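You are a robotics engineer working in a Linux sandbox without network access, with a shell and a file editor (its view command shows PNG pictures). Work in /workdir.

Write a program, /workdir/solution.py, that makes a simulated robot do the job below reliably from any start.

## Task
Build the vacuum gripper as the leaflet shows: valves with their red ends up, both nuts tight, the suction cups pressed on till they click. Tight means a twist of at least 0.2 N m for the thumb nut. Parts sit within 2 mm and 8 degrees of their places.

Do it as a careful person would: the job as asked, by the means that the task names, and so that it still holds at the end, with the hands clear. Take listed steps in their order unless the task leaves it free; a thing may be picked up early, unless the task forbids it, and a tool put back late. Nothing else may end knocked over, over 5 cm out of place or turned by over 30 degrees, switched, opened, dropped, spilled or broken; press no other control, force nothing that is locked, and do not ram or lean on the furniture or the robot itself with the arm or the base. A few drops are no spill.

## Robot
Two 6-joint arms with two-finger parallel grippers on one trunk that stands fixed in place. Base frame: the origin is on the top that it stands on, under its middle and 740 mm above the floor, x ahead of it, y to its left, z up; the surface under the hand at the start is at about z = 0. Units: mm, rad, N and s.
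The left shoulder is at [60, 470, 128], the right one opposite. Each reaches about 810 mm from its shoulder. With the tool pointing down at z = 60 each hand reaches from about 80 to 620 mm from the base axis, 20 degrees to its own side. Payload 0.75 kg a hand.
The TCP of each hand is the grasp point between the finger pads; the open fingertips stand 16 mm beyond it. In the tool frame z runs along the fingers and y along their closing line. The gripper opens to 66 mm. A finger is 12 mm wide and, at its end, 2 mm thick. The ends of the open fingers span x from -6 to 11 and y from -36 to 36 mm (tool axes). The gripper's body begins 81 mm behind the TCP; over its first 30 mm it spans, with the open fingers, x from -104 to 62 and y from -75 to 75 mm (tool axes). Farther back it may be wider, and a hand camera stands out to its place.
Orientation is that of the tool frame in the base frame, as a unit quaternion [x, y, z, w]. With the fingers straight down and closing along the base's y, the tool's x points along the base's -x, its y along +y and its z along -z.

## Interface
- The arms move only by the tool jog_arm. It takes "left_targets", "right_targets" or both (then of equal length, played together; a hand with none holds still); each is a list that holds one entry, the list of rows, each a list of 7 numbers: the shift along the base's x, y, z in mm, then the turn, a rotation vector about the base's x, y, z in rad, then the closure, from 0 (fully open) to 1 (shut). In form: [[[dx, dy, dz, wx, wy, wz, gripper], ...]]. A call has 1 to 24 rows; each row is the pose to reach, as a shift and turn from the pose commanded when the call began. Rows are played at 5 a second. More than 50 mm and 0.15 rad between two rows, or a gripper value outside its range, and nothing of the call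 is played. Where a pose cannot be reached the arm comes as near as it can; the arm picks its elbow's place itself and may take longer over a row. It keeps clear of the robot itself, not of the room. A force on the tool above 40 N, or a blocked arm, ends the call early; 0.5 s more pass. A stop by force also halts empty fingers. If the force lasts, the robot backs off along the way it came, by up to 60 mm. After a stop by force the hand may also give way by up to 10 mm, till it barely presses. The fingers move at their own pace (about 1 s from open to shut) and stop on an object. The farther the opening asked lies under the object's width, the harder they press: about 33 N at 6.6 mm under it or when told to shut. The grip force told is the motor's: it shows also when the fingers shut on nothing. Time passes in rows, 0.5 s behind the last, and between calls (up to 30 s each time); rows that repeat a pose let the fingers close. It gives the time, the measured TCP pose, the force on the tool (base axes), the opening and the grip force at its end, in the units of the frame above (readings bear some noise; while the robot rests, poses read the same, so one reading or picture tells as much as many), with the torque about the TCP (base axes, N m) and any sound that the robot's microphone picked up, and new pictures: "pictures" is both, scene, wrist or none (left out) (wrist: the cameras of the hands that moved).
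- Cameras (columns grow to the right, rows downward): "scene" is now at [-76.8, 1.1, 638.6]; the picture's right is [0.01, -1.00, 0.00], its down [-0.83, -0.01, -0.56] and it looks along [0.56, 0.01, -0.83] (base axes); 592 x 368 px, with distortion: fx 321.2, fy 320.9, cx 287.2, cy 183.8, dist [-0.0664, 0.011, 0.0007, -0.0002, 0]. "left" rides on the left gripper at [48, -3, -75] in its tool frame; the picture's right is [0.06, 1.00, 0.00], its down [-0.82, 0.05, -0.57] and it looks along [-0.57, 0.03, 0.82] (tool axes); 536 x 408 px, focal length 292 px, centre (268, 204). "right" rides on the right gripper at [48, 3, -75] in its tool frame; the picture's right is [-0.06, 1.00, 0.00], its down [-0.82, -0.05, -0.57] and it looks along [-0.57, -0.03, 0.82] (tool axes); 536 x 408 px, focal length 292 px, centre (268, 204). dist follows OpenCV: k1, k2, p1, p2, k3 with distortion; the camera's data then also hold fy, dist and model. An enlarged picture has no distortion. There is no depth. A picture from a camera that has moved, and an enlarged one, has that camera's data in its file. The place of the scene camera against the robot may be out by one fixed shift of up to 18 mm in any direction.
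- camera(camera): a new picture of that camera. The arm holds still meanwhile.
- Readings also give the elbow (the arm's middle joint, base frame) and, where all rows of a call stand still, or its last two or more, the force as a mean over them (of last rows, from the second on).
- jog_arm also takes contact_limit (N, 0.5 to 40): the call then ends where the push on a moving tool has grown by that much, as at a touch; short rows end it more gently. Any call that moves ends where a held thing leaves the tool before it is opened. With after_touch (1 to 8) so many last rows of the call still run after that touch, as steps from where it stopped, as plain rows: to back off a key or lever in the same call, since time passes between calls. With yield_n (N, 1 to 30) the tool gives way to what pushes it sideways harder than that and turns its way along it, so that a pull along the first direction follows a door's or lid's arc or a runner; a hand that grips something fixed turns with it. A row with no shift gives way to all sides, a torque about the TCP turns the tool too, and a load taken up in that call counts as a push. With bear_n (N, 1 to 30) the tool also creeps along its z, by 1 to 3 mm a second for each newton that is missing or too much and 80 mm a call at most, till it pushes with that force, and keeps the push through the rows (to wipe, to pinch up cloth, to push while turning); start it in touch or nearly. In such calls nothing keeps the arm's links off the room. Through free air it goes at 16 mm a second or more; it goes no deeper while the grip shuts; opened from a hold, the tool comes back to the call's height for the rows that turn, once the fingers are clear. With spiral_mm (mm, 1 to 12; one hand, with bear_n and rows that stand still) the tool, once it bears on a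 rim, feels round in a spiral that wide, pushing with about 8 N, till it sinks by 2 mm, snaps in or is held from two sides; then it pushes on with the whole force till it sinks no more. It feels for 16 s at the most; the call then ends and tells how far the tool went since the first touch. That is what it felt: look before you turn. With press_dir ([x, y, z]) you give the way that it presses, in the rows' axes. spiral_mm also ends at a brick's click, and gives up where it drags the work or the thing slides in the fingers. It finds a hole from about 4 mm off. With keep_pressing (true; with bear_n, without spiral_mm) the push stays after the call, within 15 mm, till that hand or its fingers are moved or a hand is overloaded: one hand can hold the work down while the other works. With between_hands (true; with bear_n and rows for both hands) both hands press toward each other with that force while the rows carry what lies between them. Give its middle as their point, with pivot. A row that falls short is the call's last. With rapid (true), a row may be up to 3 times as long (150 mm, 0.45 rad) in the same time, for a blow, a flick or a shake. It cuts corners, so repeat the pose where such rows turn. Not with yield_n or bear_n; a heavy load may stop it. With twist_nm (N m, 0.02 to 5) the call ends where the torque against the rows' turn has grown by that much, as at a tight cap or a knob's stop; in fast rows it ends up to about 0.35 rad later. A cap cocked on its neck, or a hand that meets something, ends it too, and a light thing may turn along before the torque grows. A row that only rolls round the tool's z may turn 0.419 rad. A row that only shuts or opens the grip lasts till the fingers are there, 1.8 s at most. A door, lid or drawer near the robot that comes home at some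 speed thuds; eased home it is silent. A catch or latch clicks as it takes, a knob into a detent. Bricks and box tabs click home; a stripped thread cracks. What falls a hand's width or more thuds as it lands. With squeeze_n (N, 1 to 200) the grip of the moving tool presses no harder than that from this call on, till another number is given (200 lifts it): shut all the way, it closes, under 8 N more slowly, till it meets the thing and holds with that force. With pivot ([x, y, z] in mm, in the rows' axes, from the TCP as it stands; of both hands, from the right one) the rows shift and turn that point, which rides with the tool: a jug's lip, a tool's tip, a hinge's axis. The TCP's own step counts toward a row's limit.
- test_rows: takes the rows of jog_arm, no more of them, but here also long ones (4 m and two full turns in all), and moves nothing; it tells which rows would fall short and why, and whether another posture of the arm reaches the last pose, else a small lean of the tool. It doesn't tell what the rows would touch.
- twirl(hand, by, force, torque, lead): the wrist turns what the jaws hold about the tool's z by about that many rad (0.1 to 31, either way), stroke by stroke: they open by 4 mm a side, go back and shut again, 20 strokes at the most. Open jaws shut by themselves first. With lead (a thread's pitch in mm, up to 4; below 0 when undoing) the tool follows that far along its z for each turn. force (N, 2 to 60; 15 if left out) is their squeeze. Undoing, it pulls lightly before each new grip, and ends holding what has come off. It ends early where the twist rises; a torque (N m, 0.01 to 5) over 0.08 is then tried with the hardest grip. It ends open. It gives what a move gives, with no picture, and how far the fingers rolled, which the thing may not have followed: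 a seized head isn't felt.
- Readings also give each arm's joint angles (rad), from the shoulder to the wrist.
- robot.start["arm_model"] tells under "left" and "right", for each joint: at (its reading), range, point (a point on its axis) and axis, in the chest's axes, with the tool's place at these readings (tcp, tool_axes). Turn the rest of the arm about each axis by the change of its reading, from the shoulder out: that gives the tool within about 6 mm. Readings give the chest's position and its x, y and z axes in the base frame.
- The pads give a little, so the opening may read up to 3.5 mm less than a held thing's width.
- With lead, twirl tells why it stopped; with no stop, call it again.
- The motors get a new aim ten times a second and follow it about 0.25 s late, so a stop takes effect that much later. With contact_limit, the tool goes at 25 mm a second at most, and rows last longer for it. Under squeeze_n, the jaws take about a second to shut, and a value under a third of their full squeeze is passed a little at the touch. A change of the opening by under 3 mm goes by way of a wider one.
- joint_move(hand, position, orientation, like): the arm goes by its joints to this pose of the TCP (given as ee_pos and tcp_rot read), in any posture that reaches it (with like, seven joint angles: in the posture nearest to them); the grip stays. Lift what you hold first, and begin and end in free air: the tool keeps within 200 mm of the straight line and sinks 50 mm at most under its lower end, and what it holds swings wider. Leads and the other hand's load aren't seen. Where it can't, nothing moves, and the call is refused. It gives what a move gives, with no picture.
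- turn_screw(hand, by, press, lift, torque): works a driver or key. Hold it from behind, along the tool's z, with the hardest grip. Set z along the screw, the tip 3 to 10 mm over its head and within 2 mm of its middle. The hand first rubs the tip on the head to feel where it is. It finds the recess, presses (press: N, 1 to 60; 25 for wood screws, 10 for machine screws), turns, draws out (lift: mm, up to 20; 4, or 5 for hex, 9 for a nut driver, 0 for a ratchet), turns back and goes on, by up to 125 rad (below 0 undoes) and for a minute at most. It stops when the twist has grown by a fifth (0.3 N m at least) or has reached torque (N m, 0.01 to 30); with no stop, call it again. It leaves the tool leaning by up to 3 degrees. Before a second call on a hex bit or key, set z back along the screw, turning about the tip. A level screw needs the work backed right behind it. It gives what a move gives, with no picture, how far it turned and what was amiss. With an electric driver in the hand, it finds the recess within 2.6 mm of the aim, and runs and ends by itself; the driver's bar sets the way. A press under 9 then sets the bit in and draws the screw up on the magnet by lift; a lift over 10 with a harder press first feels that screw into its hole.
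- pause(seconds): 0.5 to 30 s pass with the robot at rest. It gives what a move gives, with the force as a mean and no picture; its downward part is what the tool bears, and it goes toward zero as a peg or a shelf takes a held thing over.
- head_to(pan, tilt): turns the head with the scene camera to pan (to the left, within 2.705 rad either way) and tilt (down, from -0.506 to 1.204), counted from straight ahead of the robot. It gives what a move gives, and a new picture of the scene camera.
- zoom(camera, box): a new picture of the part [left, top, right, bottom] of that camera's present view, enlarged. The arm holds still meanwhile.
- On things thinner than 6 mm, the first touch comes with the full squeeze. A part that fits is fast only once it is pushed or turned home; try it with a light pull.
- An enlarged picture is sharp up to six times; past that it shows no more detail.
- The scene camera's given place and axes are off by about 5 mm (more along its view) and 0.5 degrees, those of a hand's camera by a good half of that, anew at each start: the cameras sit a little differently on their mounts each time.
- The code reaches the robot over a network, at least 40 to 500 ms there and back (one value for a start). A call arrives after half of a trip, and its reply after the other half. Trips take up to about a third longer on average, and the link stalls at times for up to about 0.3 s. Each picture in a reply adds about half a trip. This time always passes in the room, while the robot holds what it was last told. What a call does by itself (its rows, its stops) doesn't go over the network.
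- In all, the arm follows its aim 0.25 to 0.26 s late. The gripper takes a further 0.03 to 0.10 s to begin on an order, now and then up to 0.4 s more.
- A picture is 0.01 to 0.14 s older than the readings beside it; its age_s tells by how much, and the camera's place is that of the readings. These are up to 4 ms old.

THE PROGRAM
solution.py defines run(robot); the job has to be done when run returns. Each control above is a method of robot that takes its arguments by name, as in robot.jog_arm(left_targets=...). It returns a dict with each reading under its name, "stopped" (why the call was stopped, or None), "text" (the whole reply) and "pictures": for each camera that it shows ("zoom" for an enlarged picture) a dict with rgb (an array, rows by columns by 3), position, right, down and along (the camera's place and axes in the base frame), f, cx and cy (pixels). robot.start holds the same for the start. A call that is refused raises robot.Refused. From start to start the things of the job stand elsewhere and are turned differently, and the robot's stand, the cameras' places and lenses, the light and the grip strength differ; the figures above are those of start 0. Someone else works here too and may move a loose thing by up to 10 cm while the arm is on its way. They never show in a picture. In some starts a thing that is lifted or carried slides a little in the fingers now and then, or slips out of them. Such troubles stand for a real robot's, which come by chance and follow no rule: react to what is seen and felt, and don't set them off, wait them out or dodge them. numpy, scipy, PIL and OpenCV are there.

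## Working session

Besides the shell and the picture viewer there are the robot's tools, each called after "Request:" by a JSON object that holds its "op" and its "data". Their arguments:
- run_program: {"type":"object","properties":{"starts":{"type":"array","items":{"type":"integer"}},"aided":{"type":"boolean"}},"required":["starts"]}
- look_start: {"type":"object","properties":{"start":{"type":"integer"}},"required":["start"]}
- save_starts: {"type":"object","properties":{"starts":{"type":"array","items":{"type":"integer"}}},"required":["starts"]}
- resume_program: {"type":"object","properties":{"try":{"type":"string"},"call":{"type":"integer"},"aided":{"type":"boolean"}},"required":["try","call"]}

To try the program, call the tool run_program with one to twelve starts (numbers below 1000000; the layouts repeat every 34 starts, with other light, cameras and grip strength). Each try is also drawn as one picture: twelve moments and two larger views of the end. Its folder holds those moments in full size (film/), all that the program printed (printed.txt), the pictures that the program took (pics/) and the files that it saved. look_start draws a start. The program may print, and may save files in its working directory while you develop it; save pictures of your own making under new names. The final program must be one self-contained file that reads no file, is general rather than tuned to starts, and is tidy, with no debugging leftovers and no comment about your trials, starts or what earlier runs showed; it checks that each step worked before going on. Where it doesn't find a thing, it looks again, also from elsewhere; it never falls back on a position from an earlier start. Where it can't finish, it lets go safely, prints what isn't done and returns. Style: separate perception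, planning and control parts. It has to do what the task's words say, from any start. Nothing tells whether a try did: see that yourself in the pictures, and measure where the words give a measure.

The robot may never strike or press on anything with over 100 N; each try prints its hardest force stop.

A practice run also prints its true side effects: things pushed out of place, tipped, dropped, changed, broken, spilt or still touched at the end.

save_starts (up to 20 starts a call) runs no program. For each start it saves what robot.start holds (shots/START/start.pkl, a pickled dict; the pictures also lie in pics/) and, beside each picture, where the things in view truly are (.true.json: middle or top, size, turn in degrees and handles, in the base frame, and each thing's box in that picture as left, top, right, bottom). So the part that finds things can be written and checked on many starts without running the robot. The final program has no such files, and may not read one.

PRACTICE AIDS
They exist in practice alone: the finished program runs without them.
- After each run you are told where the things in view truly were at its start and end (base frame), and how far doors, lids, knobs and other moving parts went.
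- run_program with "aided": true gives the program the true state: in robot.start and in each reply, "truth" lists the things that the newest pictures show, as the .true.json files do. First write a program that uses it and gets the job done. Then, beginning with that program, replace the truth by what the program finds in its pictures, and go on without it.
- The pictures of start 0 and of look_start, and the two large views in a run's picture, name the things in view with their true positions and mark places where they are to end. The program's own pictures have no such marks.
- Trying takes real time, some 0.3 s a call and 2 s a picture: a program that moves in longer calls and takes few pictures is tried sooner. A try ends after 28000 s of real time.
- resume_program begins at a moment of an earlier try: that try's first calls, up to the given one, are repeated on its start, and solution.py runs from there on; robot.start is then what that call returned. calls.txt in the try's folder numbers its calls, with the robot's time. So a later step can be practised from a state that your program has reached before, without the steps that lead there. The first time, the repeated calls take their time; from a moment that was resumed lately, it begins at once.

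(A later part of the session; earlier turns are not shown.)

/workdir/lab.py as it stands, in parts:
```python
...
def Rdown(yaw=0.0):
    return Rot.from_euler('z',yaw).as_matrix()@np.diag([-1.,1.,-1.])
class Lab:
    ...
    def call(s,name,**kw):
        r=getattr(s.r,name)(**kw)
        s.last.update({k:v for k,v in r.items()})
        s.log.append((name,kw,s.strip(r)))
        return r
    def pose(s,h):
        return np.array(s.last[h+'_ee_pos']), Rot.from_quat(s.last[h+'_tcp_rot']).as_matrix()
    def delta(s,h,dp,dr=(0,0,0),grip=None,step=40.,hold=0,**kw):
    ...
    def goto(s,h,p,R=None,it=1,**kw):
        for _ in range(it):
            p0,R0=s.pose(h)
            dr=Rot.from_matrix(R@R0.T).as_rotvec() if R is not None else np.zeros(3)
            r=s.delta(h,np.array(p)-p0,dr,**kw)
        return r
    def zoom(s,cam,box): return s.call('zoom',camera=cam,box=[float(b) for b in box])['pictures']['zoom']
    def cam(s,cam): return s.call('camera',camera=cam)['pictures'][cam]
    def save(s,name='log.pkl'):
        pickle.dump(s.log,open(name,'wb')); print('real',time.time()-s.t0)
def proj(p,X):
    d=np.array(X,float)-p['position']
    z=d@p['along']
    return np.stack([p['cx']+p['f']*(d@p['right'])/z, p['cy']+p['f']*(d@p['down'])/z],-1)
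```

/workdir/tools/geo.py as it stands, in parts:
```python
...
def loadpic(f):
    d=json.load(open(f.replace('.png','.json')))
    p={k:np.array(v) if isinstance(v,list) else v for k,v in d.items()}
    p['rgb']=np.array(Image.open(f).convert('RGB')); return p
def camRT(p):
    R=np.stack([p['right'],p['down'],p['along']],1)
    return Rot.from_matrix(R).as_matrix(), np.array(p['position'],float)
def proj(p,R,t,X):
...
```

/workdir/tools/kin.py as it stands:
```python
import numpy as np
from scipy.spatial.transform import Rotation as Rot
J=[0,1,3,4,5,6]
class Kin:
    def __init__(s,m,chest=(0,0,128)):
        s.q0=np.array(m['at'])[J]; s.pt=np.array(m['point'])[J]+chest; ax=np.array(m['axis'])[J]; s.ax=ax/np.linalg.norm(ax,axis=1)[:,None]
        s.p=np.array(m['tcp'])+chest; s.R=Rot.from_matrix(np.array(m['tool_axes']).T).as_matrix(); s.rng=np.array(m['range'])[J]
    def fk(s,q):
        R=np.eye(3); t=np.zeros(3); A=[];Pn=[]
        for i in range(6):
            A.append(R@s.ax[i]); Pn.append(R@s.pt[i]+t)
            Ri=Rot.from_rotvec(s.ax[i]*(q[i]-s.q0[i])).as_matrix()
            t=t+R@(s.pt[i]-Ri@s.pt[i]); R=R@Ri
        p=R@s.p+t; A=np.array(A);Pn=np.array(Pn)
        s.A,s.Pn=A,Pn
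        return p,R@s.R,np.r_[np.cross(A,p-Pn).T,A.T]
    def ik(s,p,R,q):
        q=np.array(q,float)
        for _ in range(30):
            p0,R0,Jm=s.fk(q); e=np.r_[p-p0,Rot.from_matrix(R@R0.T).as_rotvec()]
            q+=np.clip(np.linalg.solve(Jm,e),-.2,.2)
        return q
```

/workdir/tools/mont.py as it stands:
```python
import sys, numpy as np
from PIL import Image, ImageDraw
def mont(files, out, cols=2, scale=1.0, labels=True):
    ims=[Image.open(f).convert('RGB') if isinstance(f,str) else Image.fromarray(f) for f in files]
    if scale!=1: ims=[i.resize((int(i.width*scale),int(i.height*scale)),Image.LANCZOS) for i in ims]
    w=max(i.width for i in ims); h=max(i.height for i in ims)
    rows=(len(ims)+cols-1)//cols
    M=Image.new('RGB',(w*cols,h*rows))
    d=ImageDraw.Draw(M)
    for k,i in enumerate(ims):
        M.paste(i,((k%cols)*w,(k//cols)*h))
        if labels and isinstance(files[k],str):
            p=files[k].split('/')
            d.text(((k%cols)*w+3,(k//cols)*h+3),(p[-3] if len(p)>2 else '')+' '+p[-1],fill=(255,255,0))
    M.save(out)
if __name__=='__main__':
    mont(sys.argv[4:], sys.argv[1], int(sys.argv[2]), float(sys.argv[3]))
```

```bash
cd /workdir
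cat > exp.py <<'EOF'
def run(robot):
    L=Lab(robot)
    try:
        L.goto('left',[300,420,280],Rdown(0))
        L.goto('right',[150,-150,200],Rdown(0))
        for g in (0,0.3,0.6,0.78,1.0):
            L.delta('right',[0,0,0],grip=g); L.zoom('right',[134,90,402,294]); print(L.last['right_gripper_width'])
        L.delta('right',[0,0,0],grip=0.6); L.cam('right')
        p=L.call('head_to',pan=0.0,tilt=0.9)['pictures']['scene']
        def sz(h,d):
            u,v=proj(p,L.pose(h)[0]+[0,0,d]); w=40+d; L.zoom('scene',[u-w*1.6,v-w,u+w*1.6,v+w])
        L.goto('right',[260,-100,200],Rot.from_euler('y',-0.5).as_matrix()@Rdown(0)); sz('right',5); sz('right',50)
        L.goto('right',[260,-100,200],Rot.from_euler('y',-0.5).as_matrix()@Rdown(1.57)); sz('right',5); sz('right',50)
        L.delta('right',[0,0,0],grip=0.0)
        def look(h,X,yaw,tilt,d=35,w=70):
            R=Rdown(yaw)@Rot.from_euler('y',tilt).as_matrix()
            P=np.array(X,float)-d*R[:,2]
            L.goto(h,[*P[:2],130],R); L.goto(h,P+[0,0,15],R); L.goto(h,P,R)
            c=L.cam(h); u,v=proj(c,X); L.zoom(h,[u-w*1.3,v-w,u+w*1.3,v+w]); L.delta(h,[0,0,60])
        look('right',[454,-105,25],0.5,0,45,75)
        look('right',[454,-105,25],0.0,-0.45,45,75)
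        look('right',[383,-205,25],0.0,-0.45,45,75)
        look('right',[187,-286,35],0.0,0,45,150)
        look('right',[187,-218,35],0.0,-0.45,45,100)
        L.goto('right',[300,-420,280],Rdown(0))
        look('left',[408,312,12],0.0,0,45,45)
        look('left',[408,312,12],0.0,-0.45,45,45)
        look('left',[424,229,12],0.0,-0.45,45,55)
        look('left',[480,382,12],0.0,-0.45,45,55)
        look('left',[473,144,12],-0.6,-0.45,45,55)
        look('left',[272,309,16],0.0,0,60,150)
    finally:
        L.save()
EOF
cat lab.py exp.py > solution.py; python3 -c "
from lab import *
print(Rdown(0)@Rot.from_euler('y',-0.45).as_matrix())"
```

```text
[[-0.9004471   0.          0.43496553]
 [ 0.          1.          0.        ]
 [-0.43496553  0.         -0.9004471 ]]
```

```bash
cd /workdir; python3 - <<'EOF'
import sys; sys.path.insert(0,'tools')
from geo import *
p=loadpic('runs/002_start0/pics/008_zoom.png')
def back(uv,z):
    d=p['along']+(uv[0]-p['cx'])/p['f']*p['right']+(uv[1]-p['cy'])/p['f']*p['down']
    return p['position']+d*(z-p['position'][2])/d[2]
a=back(((1135-710)/1.2,(1284-978)/1.2),32); b=back(((955-710)/1.2,(1162-978)/1.2),36)
c=a-b+[454,-105,36]; print(a,b,c)
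s=open('solution.py').read().replace('[383,-205,25]',str([round(c[0]),round(c[1]),25])); open('solution.py','w').write(s)
EOF
```

```text
[ 371.56334153 -217.13822244   32.        ] [ 466.54866619 -115.20327948   36.        ] [ 359.01467534 -206.93494296   32.        ]
```

Request:
{"op": "run_program", "data": {"starts": [0]}}

```text
start 0: the program crashed; ended at 40 s after 45 calls; force stops 0; side effects: none; picture: runs/005_start0/film.png
truly, at the start (base frame, mm): gripper housing middle [301.0, 29.0, 24.0], turned -83.0 degrees; check valve middle [500.0, 249.0, 11.0], turned -127.0 degrees; check valve middle [421.0, 37.0, 11.0], turned 100.0 degrees; check valve middle [504.0, 71.0, 11.0], turned -6.0 degrees; check valve middle [72.0, 143.0, 11.0], turned -35.0 degrees; check valve middle [544.0, 243.0, 11.0], turned -18.0 degrees; check valve middle [408.0, 312.0, 11.0], turned 34.0 degrees; filter cartridge middle [480.0, 382.0, 11.0], turned 17.0 degrees; ejector cartridge middle [473.0, 144.0, 11.0], turned -20.0 degrees; fiber gasket middle [272.0, 309.0, 16.0], turned -90.0 degrees; cup plate middle [187.0, -286.0, 24.0], turned 83.0 degrees; thumb nut middle [154.0, 101.0, 10.0], turned -130.0 degrees; thumb nut middle [424.0, 229.0, 10.0], turned -137.0 degrees; large suction cup middle [454.0, -105.0, 18.0], turned -79.0 degrees; large suction cup middle [498.0, 21.0, 18.0], turned -4.0 degrees; large suction cup middle [493.0, -351.0, 18.0], turned -65.0 degrees
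truly, at the end (base frame, mm): gripper housing middle [301.0, 29.0, 24.0], turned -83.0 degrees; check valve middle [500.0, 249.0, 11.0], turned -127.0 degrees; check valve middle [421.0, 37.0, 11.0], turned 100.0 degrees; check valve middle [504.0, 71.0, 11.0], turned -6.0 degrees; check valve middle [72.0, 143.0, 11.0], turned -35.0 degrees; check valve middle [544.0, 243.0, 11.0], turned -18.0 degrees; check valve middle [408.0, 312.0, 11.0], turned 34.0 degrees; filter cartridge middle [480.0, 382.0, 11.0], turned 17.0 degrees; ejector cartridge middle [473.0, 144.0, 11.0], turned -20.0 degrees; fiber gasket middle [272.0, 309.0, 16.0], turned -90.0 degrees; cup plate middle [187.0, -286.0, 24.0], turned 83.0 degrees; thumb nut middle [154.0, 101.0, 10.0], turned -130.0 degrees; thumb nut middle [424.0, 229.0, 10.0], turned -137.0 degrees; large suction cup middle [454.0, -105.0, 18.0], turned -79.0 degrees; large suction cup middle [498.0, 21.0, 18.0], turned -4.0 degrees; large suction cup middle [493.0, -351.0, 18.0], turned -65.0 degrees
66.0
46.0
25.9
15.0
0.0
real 52.56441020965576
Traceback (most recent call last):
  File "solution.py", line 68, in run
    look('right',[187,-286,35],0.0,0,45,150)
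    ~~~~^^^^^^^^^^^^^^^^^^^^^^^^^^^^^^^^^^^^
  File "solution.py", line 64, in look
    c=L.cam(h); u,v=proj(c,X); L.zoom(h,[u-w*1.3,v-w,u+w*1.3,v+w]); L.delta(h,[0,0,60])
                               ~~~~~~^^^^^^^^^^^^^^^^^^^^^^^^^^^^^
  File "solution.py", line 38, in zoom
    def zoom(s,cam,box): return s.call('zoom',camera=cam,box=[float(b) for b in box])['pictures']['zoom']
                                ~~~~~~^^^^^^^^^^^^^^^^^^^^^^^^^^^^^^^^^^^^^^^^^^^^^^^
  File "solution.py", line 15, in call
    r=getattr(s.r,name)(**kw)
Refused: -15.443620741036142 is not a number from 0 to 408
```

```bash
cd /workdir; d=$(ls -d runs/* | tail -1); ls $d/pics | grep -v json | tr '\n' ' '; python3 tools/mont.py v/a.png 3 1.0 $(ls $d/pics/*zoom.png | head -9); python3 tools/mont.py v/b.png 3 1.0 $(ls $d/pics/*zoom.png | tail -n +10)
```

```text
000_left.png 000_right.png 000_scene.png 004_zoom.png 007_zoom.png 009_zoom.png 011_zoom.png 013_zoom.png 016_right.png 017_scene.png 019_zoom.png 020_zoom.png 023_zoom.png 024_zoom.png 030_right.png 031_zoom.png 037_right.png 038_zoom.png 044_right.png 045_zoom.png 051_right.png 
```

View /workdir/v/a.png

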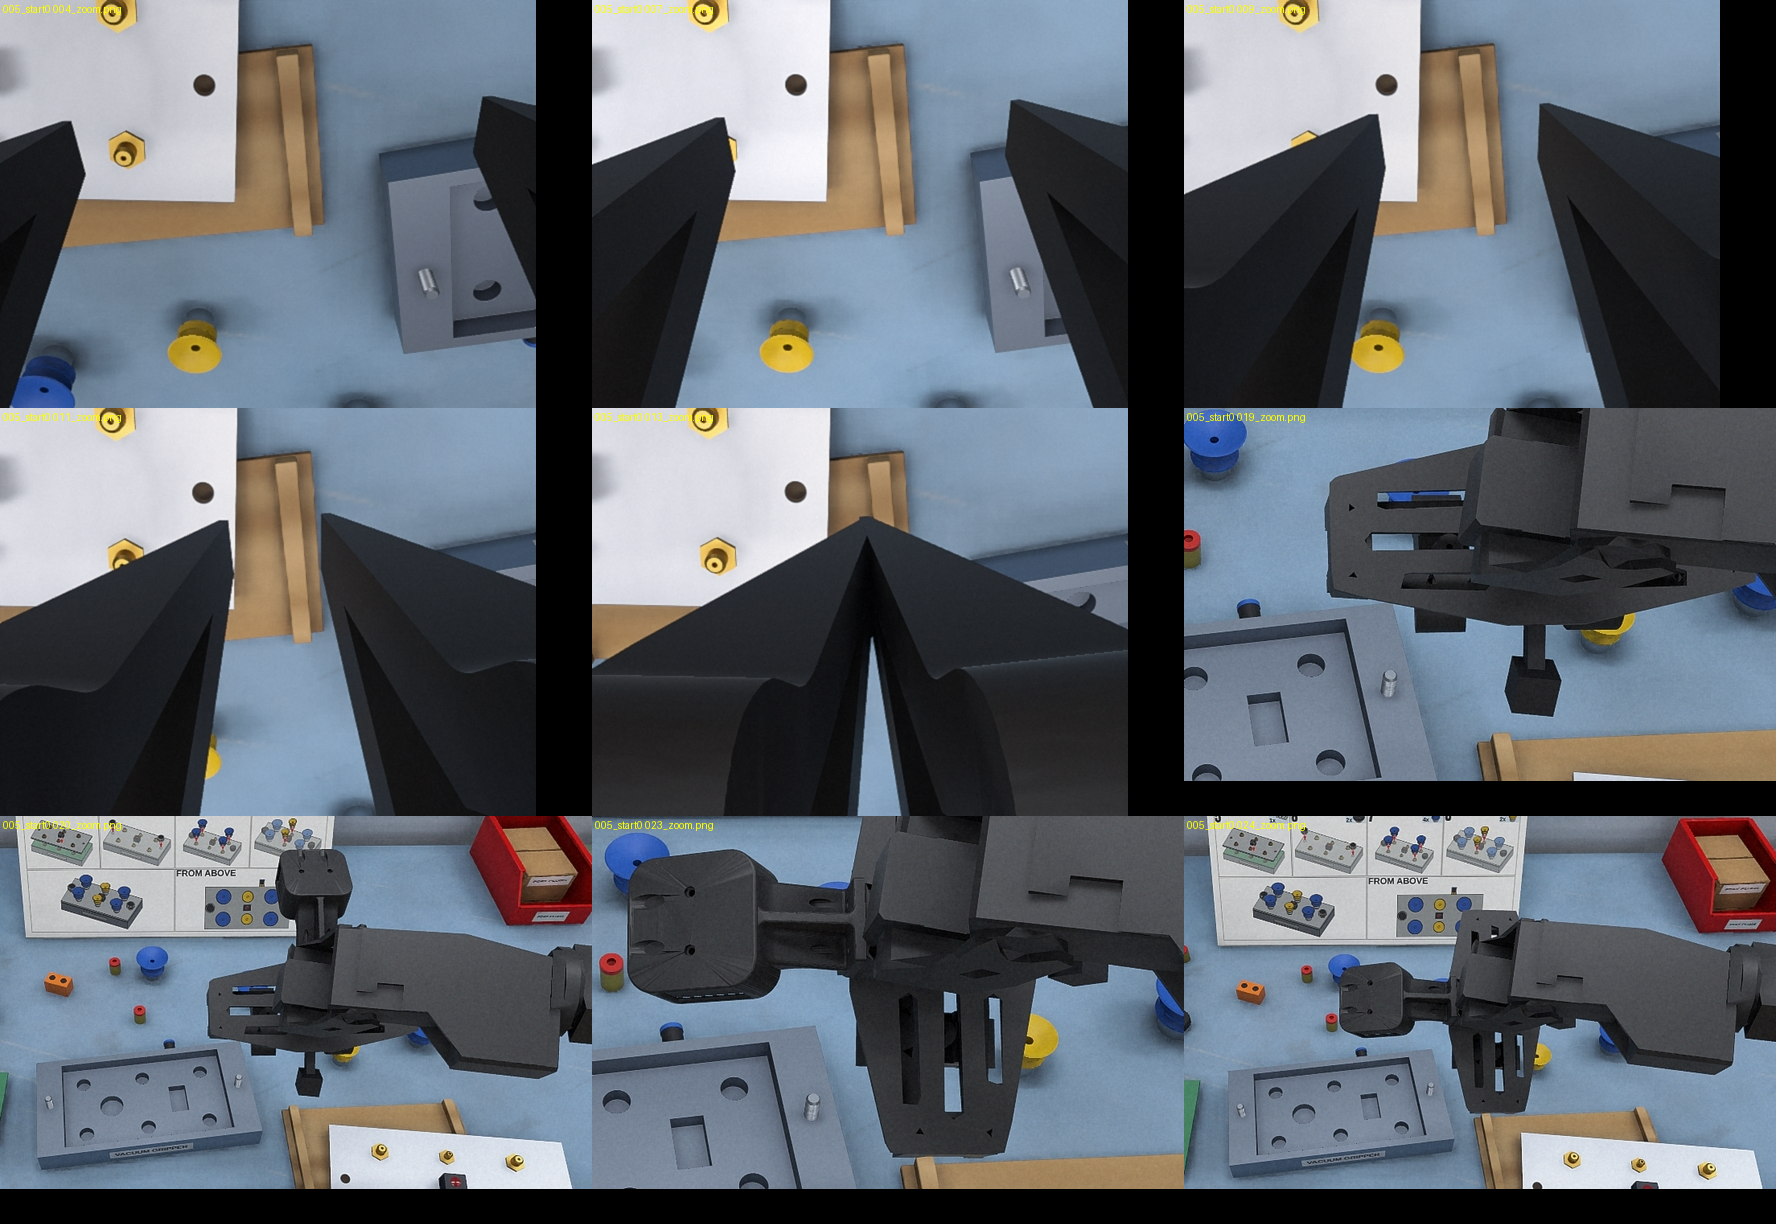

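View /workdir/v/b.png

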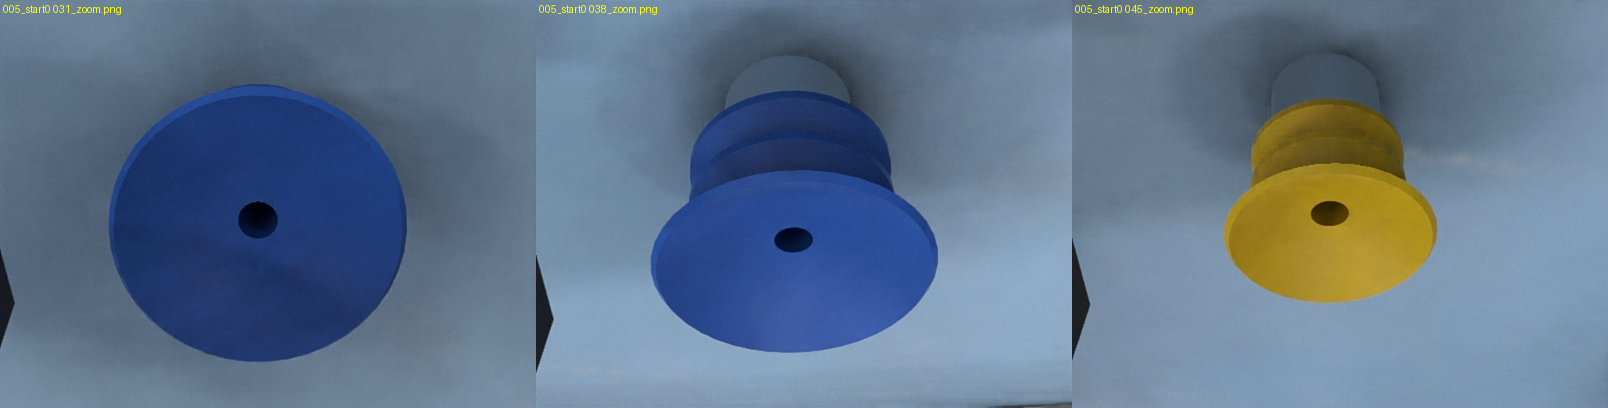

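```bash
cd /workdir; python3 - <<'EOF'
s=open('lab.py').read()
s=s.replace("box=[float(b) for b in box]","box=[float(b) for b in np.clip(box,0,[592,368]*2 if cam=='scene' else [536,408]*2)]")
open('lab.py','w').write(s)
EOF
cat > exp.py <<'EOF'
def run(robot):
    L=Lab(robot)
    try:
        L.goto('left',[300,420,280],Rdown(0))
        p=L.call('head_to',pan=0.0,tilt=0.9)['pictures']['scene']
        def sz(h,d):
            u,v=proj(p,L.pose(h)[0]+[0,0,d]); w=30+d/2; L.zoom('scene',[u-w*1.6,v-w,u+w*1.6,v+w])
        L.goto('right',[300,-150,150],Rot.from_euler('y',0.7).as_matrix()@Rdown(0),grip=0.6); sz('right',25)
        L.goto('right',[300,-150,150],Rot.from_euler('y',0.7).as_matrix()@Rdown(1.57)); sz('right',25); sz('right',90)
        L.goto('right',[300,-150,150],Rdown(0),grip=0.0)
        def look(h,X,yaw,tilt,d=35,w=70):
            R=Rdown(yaw)@Rot.from_euler('y',tilt).as_matrix()
            P=np.array(X,float)-d*R[:,2]
            L.goto(h,[*P[:2],130],R); L.goto(h,P+[0,0,15],R); L.goto(h,P,R)
            c=L.cam(h); u,v=proj(c,X); L.zoom(h,[u-w*1.3,v-w,u+w*1.3,v+w]); L.delta(h,[0,0,60])
        look('right',[187,-286,35],0.0,0,45,100)
        look('right',[187,-250,35],0.0,-0.45,45,100)
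        look('right',[187,-286,35],1.57,-0.45,55,100)
        look('right',[454,-105,20],0.0,-0.75,45,70)
        look('right',[359,-207,20],0.0,-0.75,45,70)
        L.goto('right',[300,-420,280],Rdown(0))
        look('left',[408,312,12],0.0,0,45,45)
        look('left',[408,312,12],0.0,-0.7,45,45)
        look('left',[424,229,12],0.0,0,45,55)
        look('left',[424,229,12],0.0,-0.7,45,55)
        look('left',[480,382,12],0.0,-0.7,45,55)
        look('left',[473,144,12],-0.6,-0.45,45,55)
        look('left',[272,309,16],0.0,0,60,130)
    finally:
        L.save()
EOF
cat lab.py exp.py > solution.py
```

```text
(no output)
```

Request:
{"op": "run_program", "data": {"starts": [0], "aided": true}}

```text
start 0: the program ran to its end; ended at 80 s after 81 calls; force stops 0; side effects: none; picture: runs/006_start0/film.png
truly, at the start (base frame, mm): gripper housing middle [301.0, 29.0, 24.0], turned -83.0 degrees; check valve middle [500.0, 249.0, 11.0], turned -127.0 degrees; check valve middle [421.0, 37.0, 11.0], turned 100.0 degrees; check valve middle [504.0, 71.0, 11.0], turned -6.0 degrees; check valve middle [72.0, 143.0, 11.0], turned -35.0 degrees; check valve middle [544.0, 243.0, 11.0], turned -18.0 degrees; check valve middle [408.0, 312.0, 11.0], turned 34.0 degrees; filter cartridge middle [480.0, 382.0, 11.0], turned 17.0 degrees; ejector cartridge middle [473.0, 144.0, 11.0], turned -20.0 degrees; fiber gasket middle [272.0, 309.0, 16.0], turned -90.0 degrees; cup plate middle [187.0, -286.0, 24.0], turned 83.0 degrees; thumb nut middle [154.0, 101.0, 10.0], turned -130.0 degrees; thumb nut middle [424.0, 229.0, 10.0], turned -137.0 degrees; large suction cup middle [454.0, -105.0, 18.0], turned -79.0 degrees; large suction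 cup middle [498.0, 21.0, 18.0], turned -4.0 degrees; large suction cup middle [493.0, -351.0, 18.0], turned -65.0 degrees
truly, at the end (base frame, mm): gripper housing middle [301.0, 29.0, 24.0], turned -83.0 degrees; check valve middle [500.0, 249.0, 11.0], turned -127.0 degrees; check valve middle [421.0, 37.0, 11.0], turned 100.0 degrees; check valve middle [504.0, 71.0, 11.0], turned -6.0 degrees; check valve middle [72.0, 143.0, 11.0], turned -35.0 degrees; check valve middle [544.0, 243.0, 11.0], turned -18.0 degrees; check valve middle [408.0, 312.0, 11.0], turned 34.0 degrees; filter cartridge middle [480.0, 382.0, 11.0], turned 17.0 degrees; ejector cartridge middle [473.0, 144.0, 11.0], turned -20.0 degrees; fiber gasket middle [272.0, 309.0, 16.0], turned -90.0 degrees; cup plate middle [187.0, -286.0, 24.0], turned 83.0 degrees; thumb nut middle [154.0, 101.0, 10.0], turned -130.0 degrees; thumb nut middle [424.0, 229.0, 10.0], turned -137.0 degrees; large suction cup middle [454.0, -105.0, 18.0], turned -79.0 degrees; large suction cup middle [498.0, 21.0, 18.0], turned -4.0 degrees; large suction cup middle [493.0, -351.0, 18.0], turned -65.0 degrees
real 117.31711602210999
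```

```bash
cd /workdir; d=$(ls -d runs/* | tail -1); ls $d/pics | grep -v json | tr '\n' ' '; python3 tools/mont.py v/a.png 3 1.0 $(ls $d/pics/*zoom.png)
```

```text
000_left.png 000_right.png 000_scene.png 002_scene.png 004_zoom.png 007_zoom.png 008_zoom.png 014_right.png 015_zoom.png 021_right.png 022_zoom.png 028_right.png 029_zoom.png 035_right.png 036_zoom.png 042_right.png 043_zoom.png 050_left.png 051_zoom.png 057_left.png 058_zoom.png 064_left.png 065_zoom.png 071_left.png 072_zoom.png 078_left.png 079_zoom.png 085_left.png 086_zoom.png 092_left.png 093_zoom.png 
```

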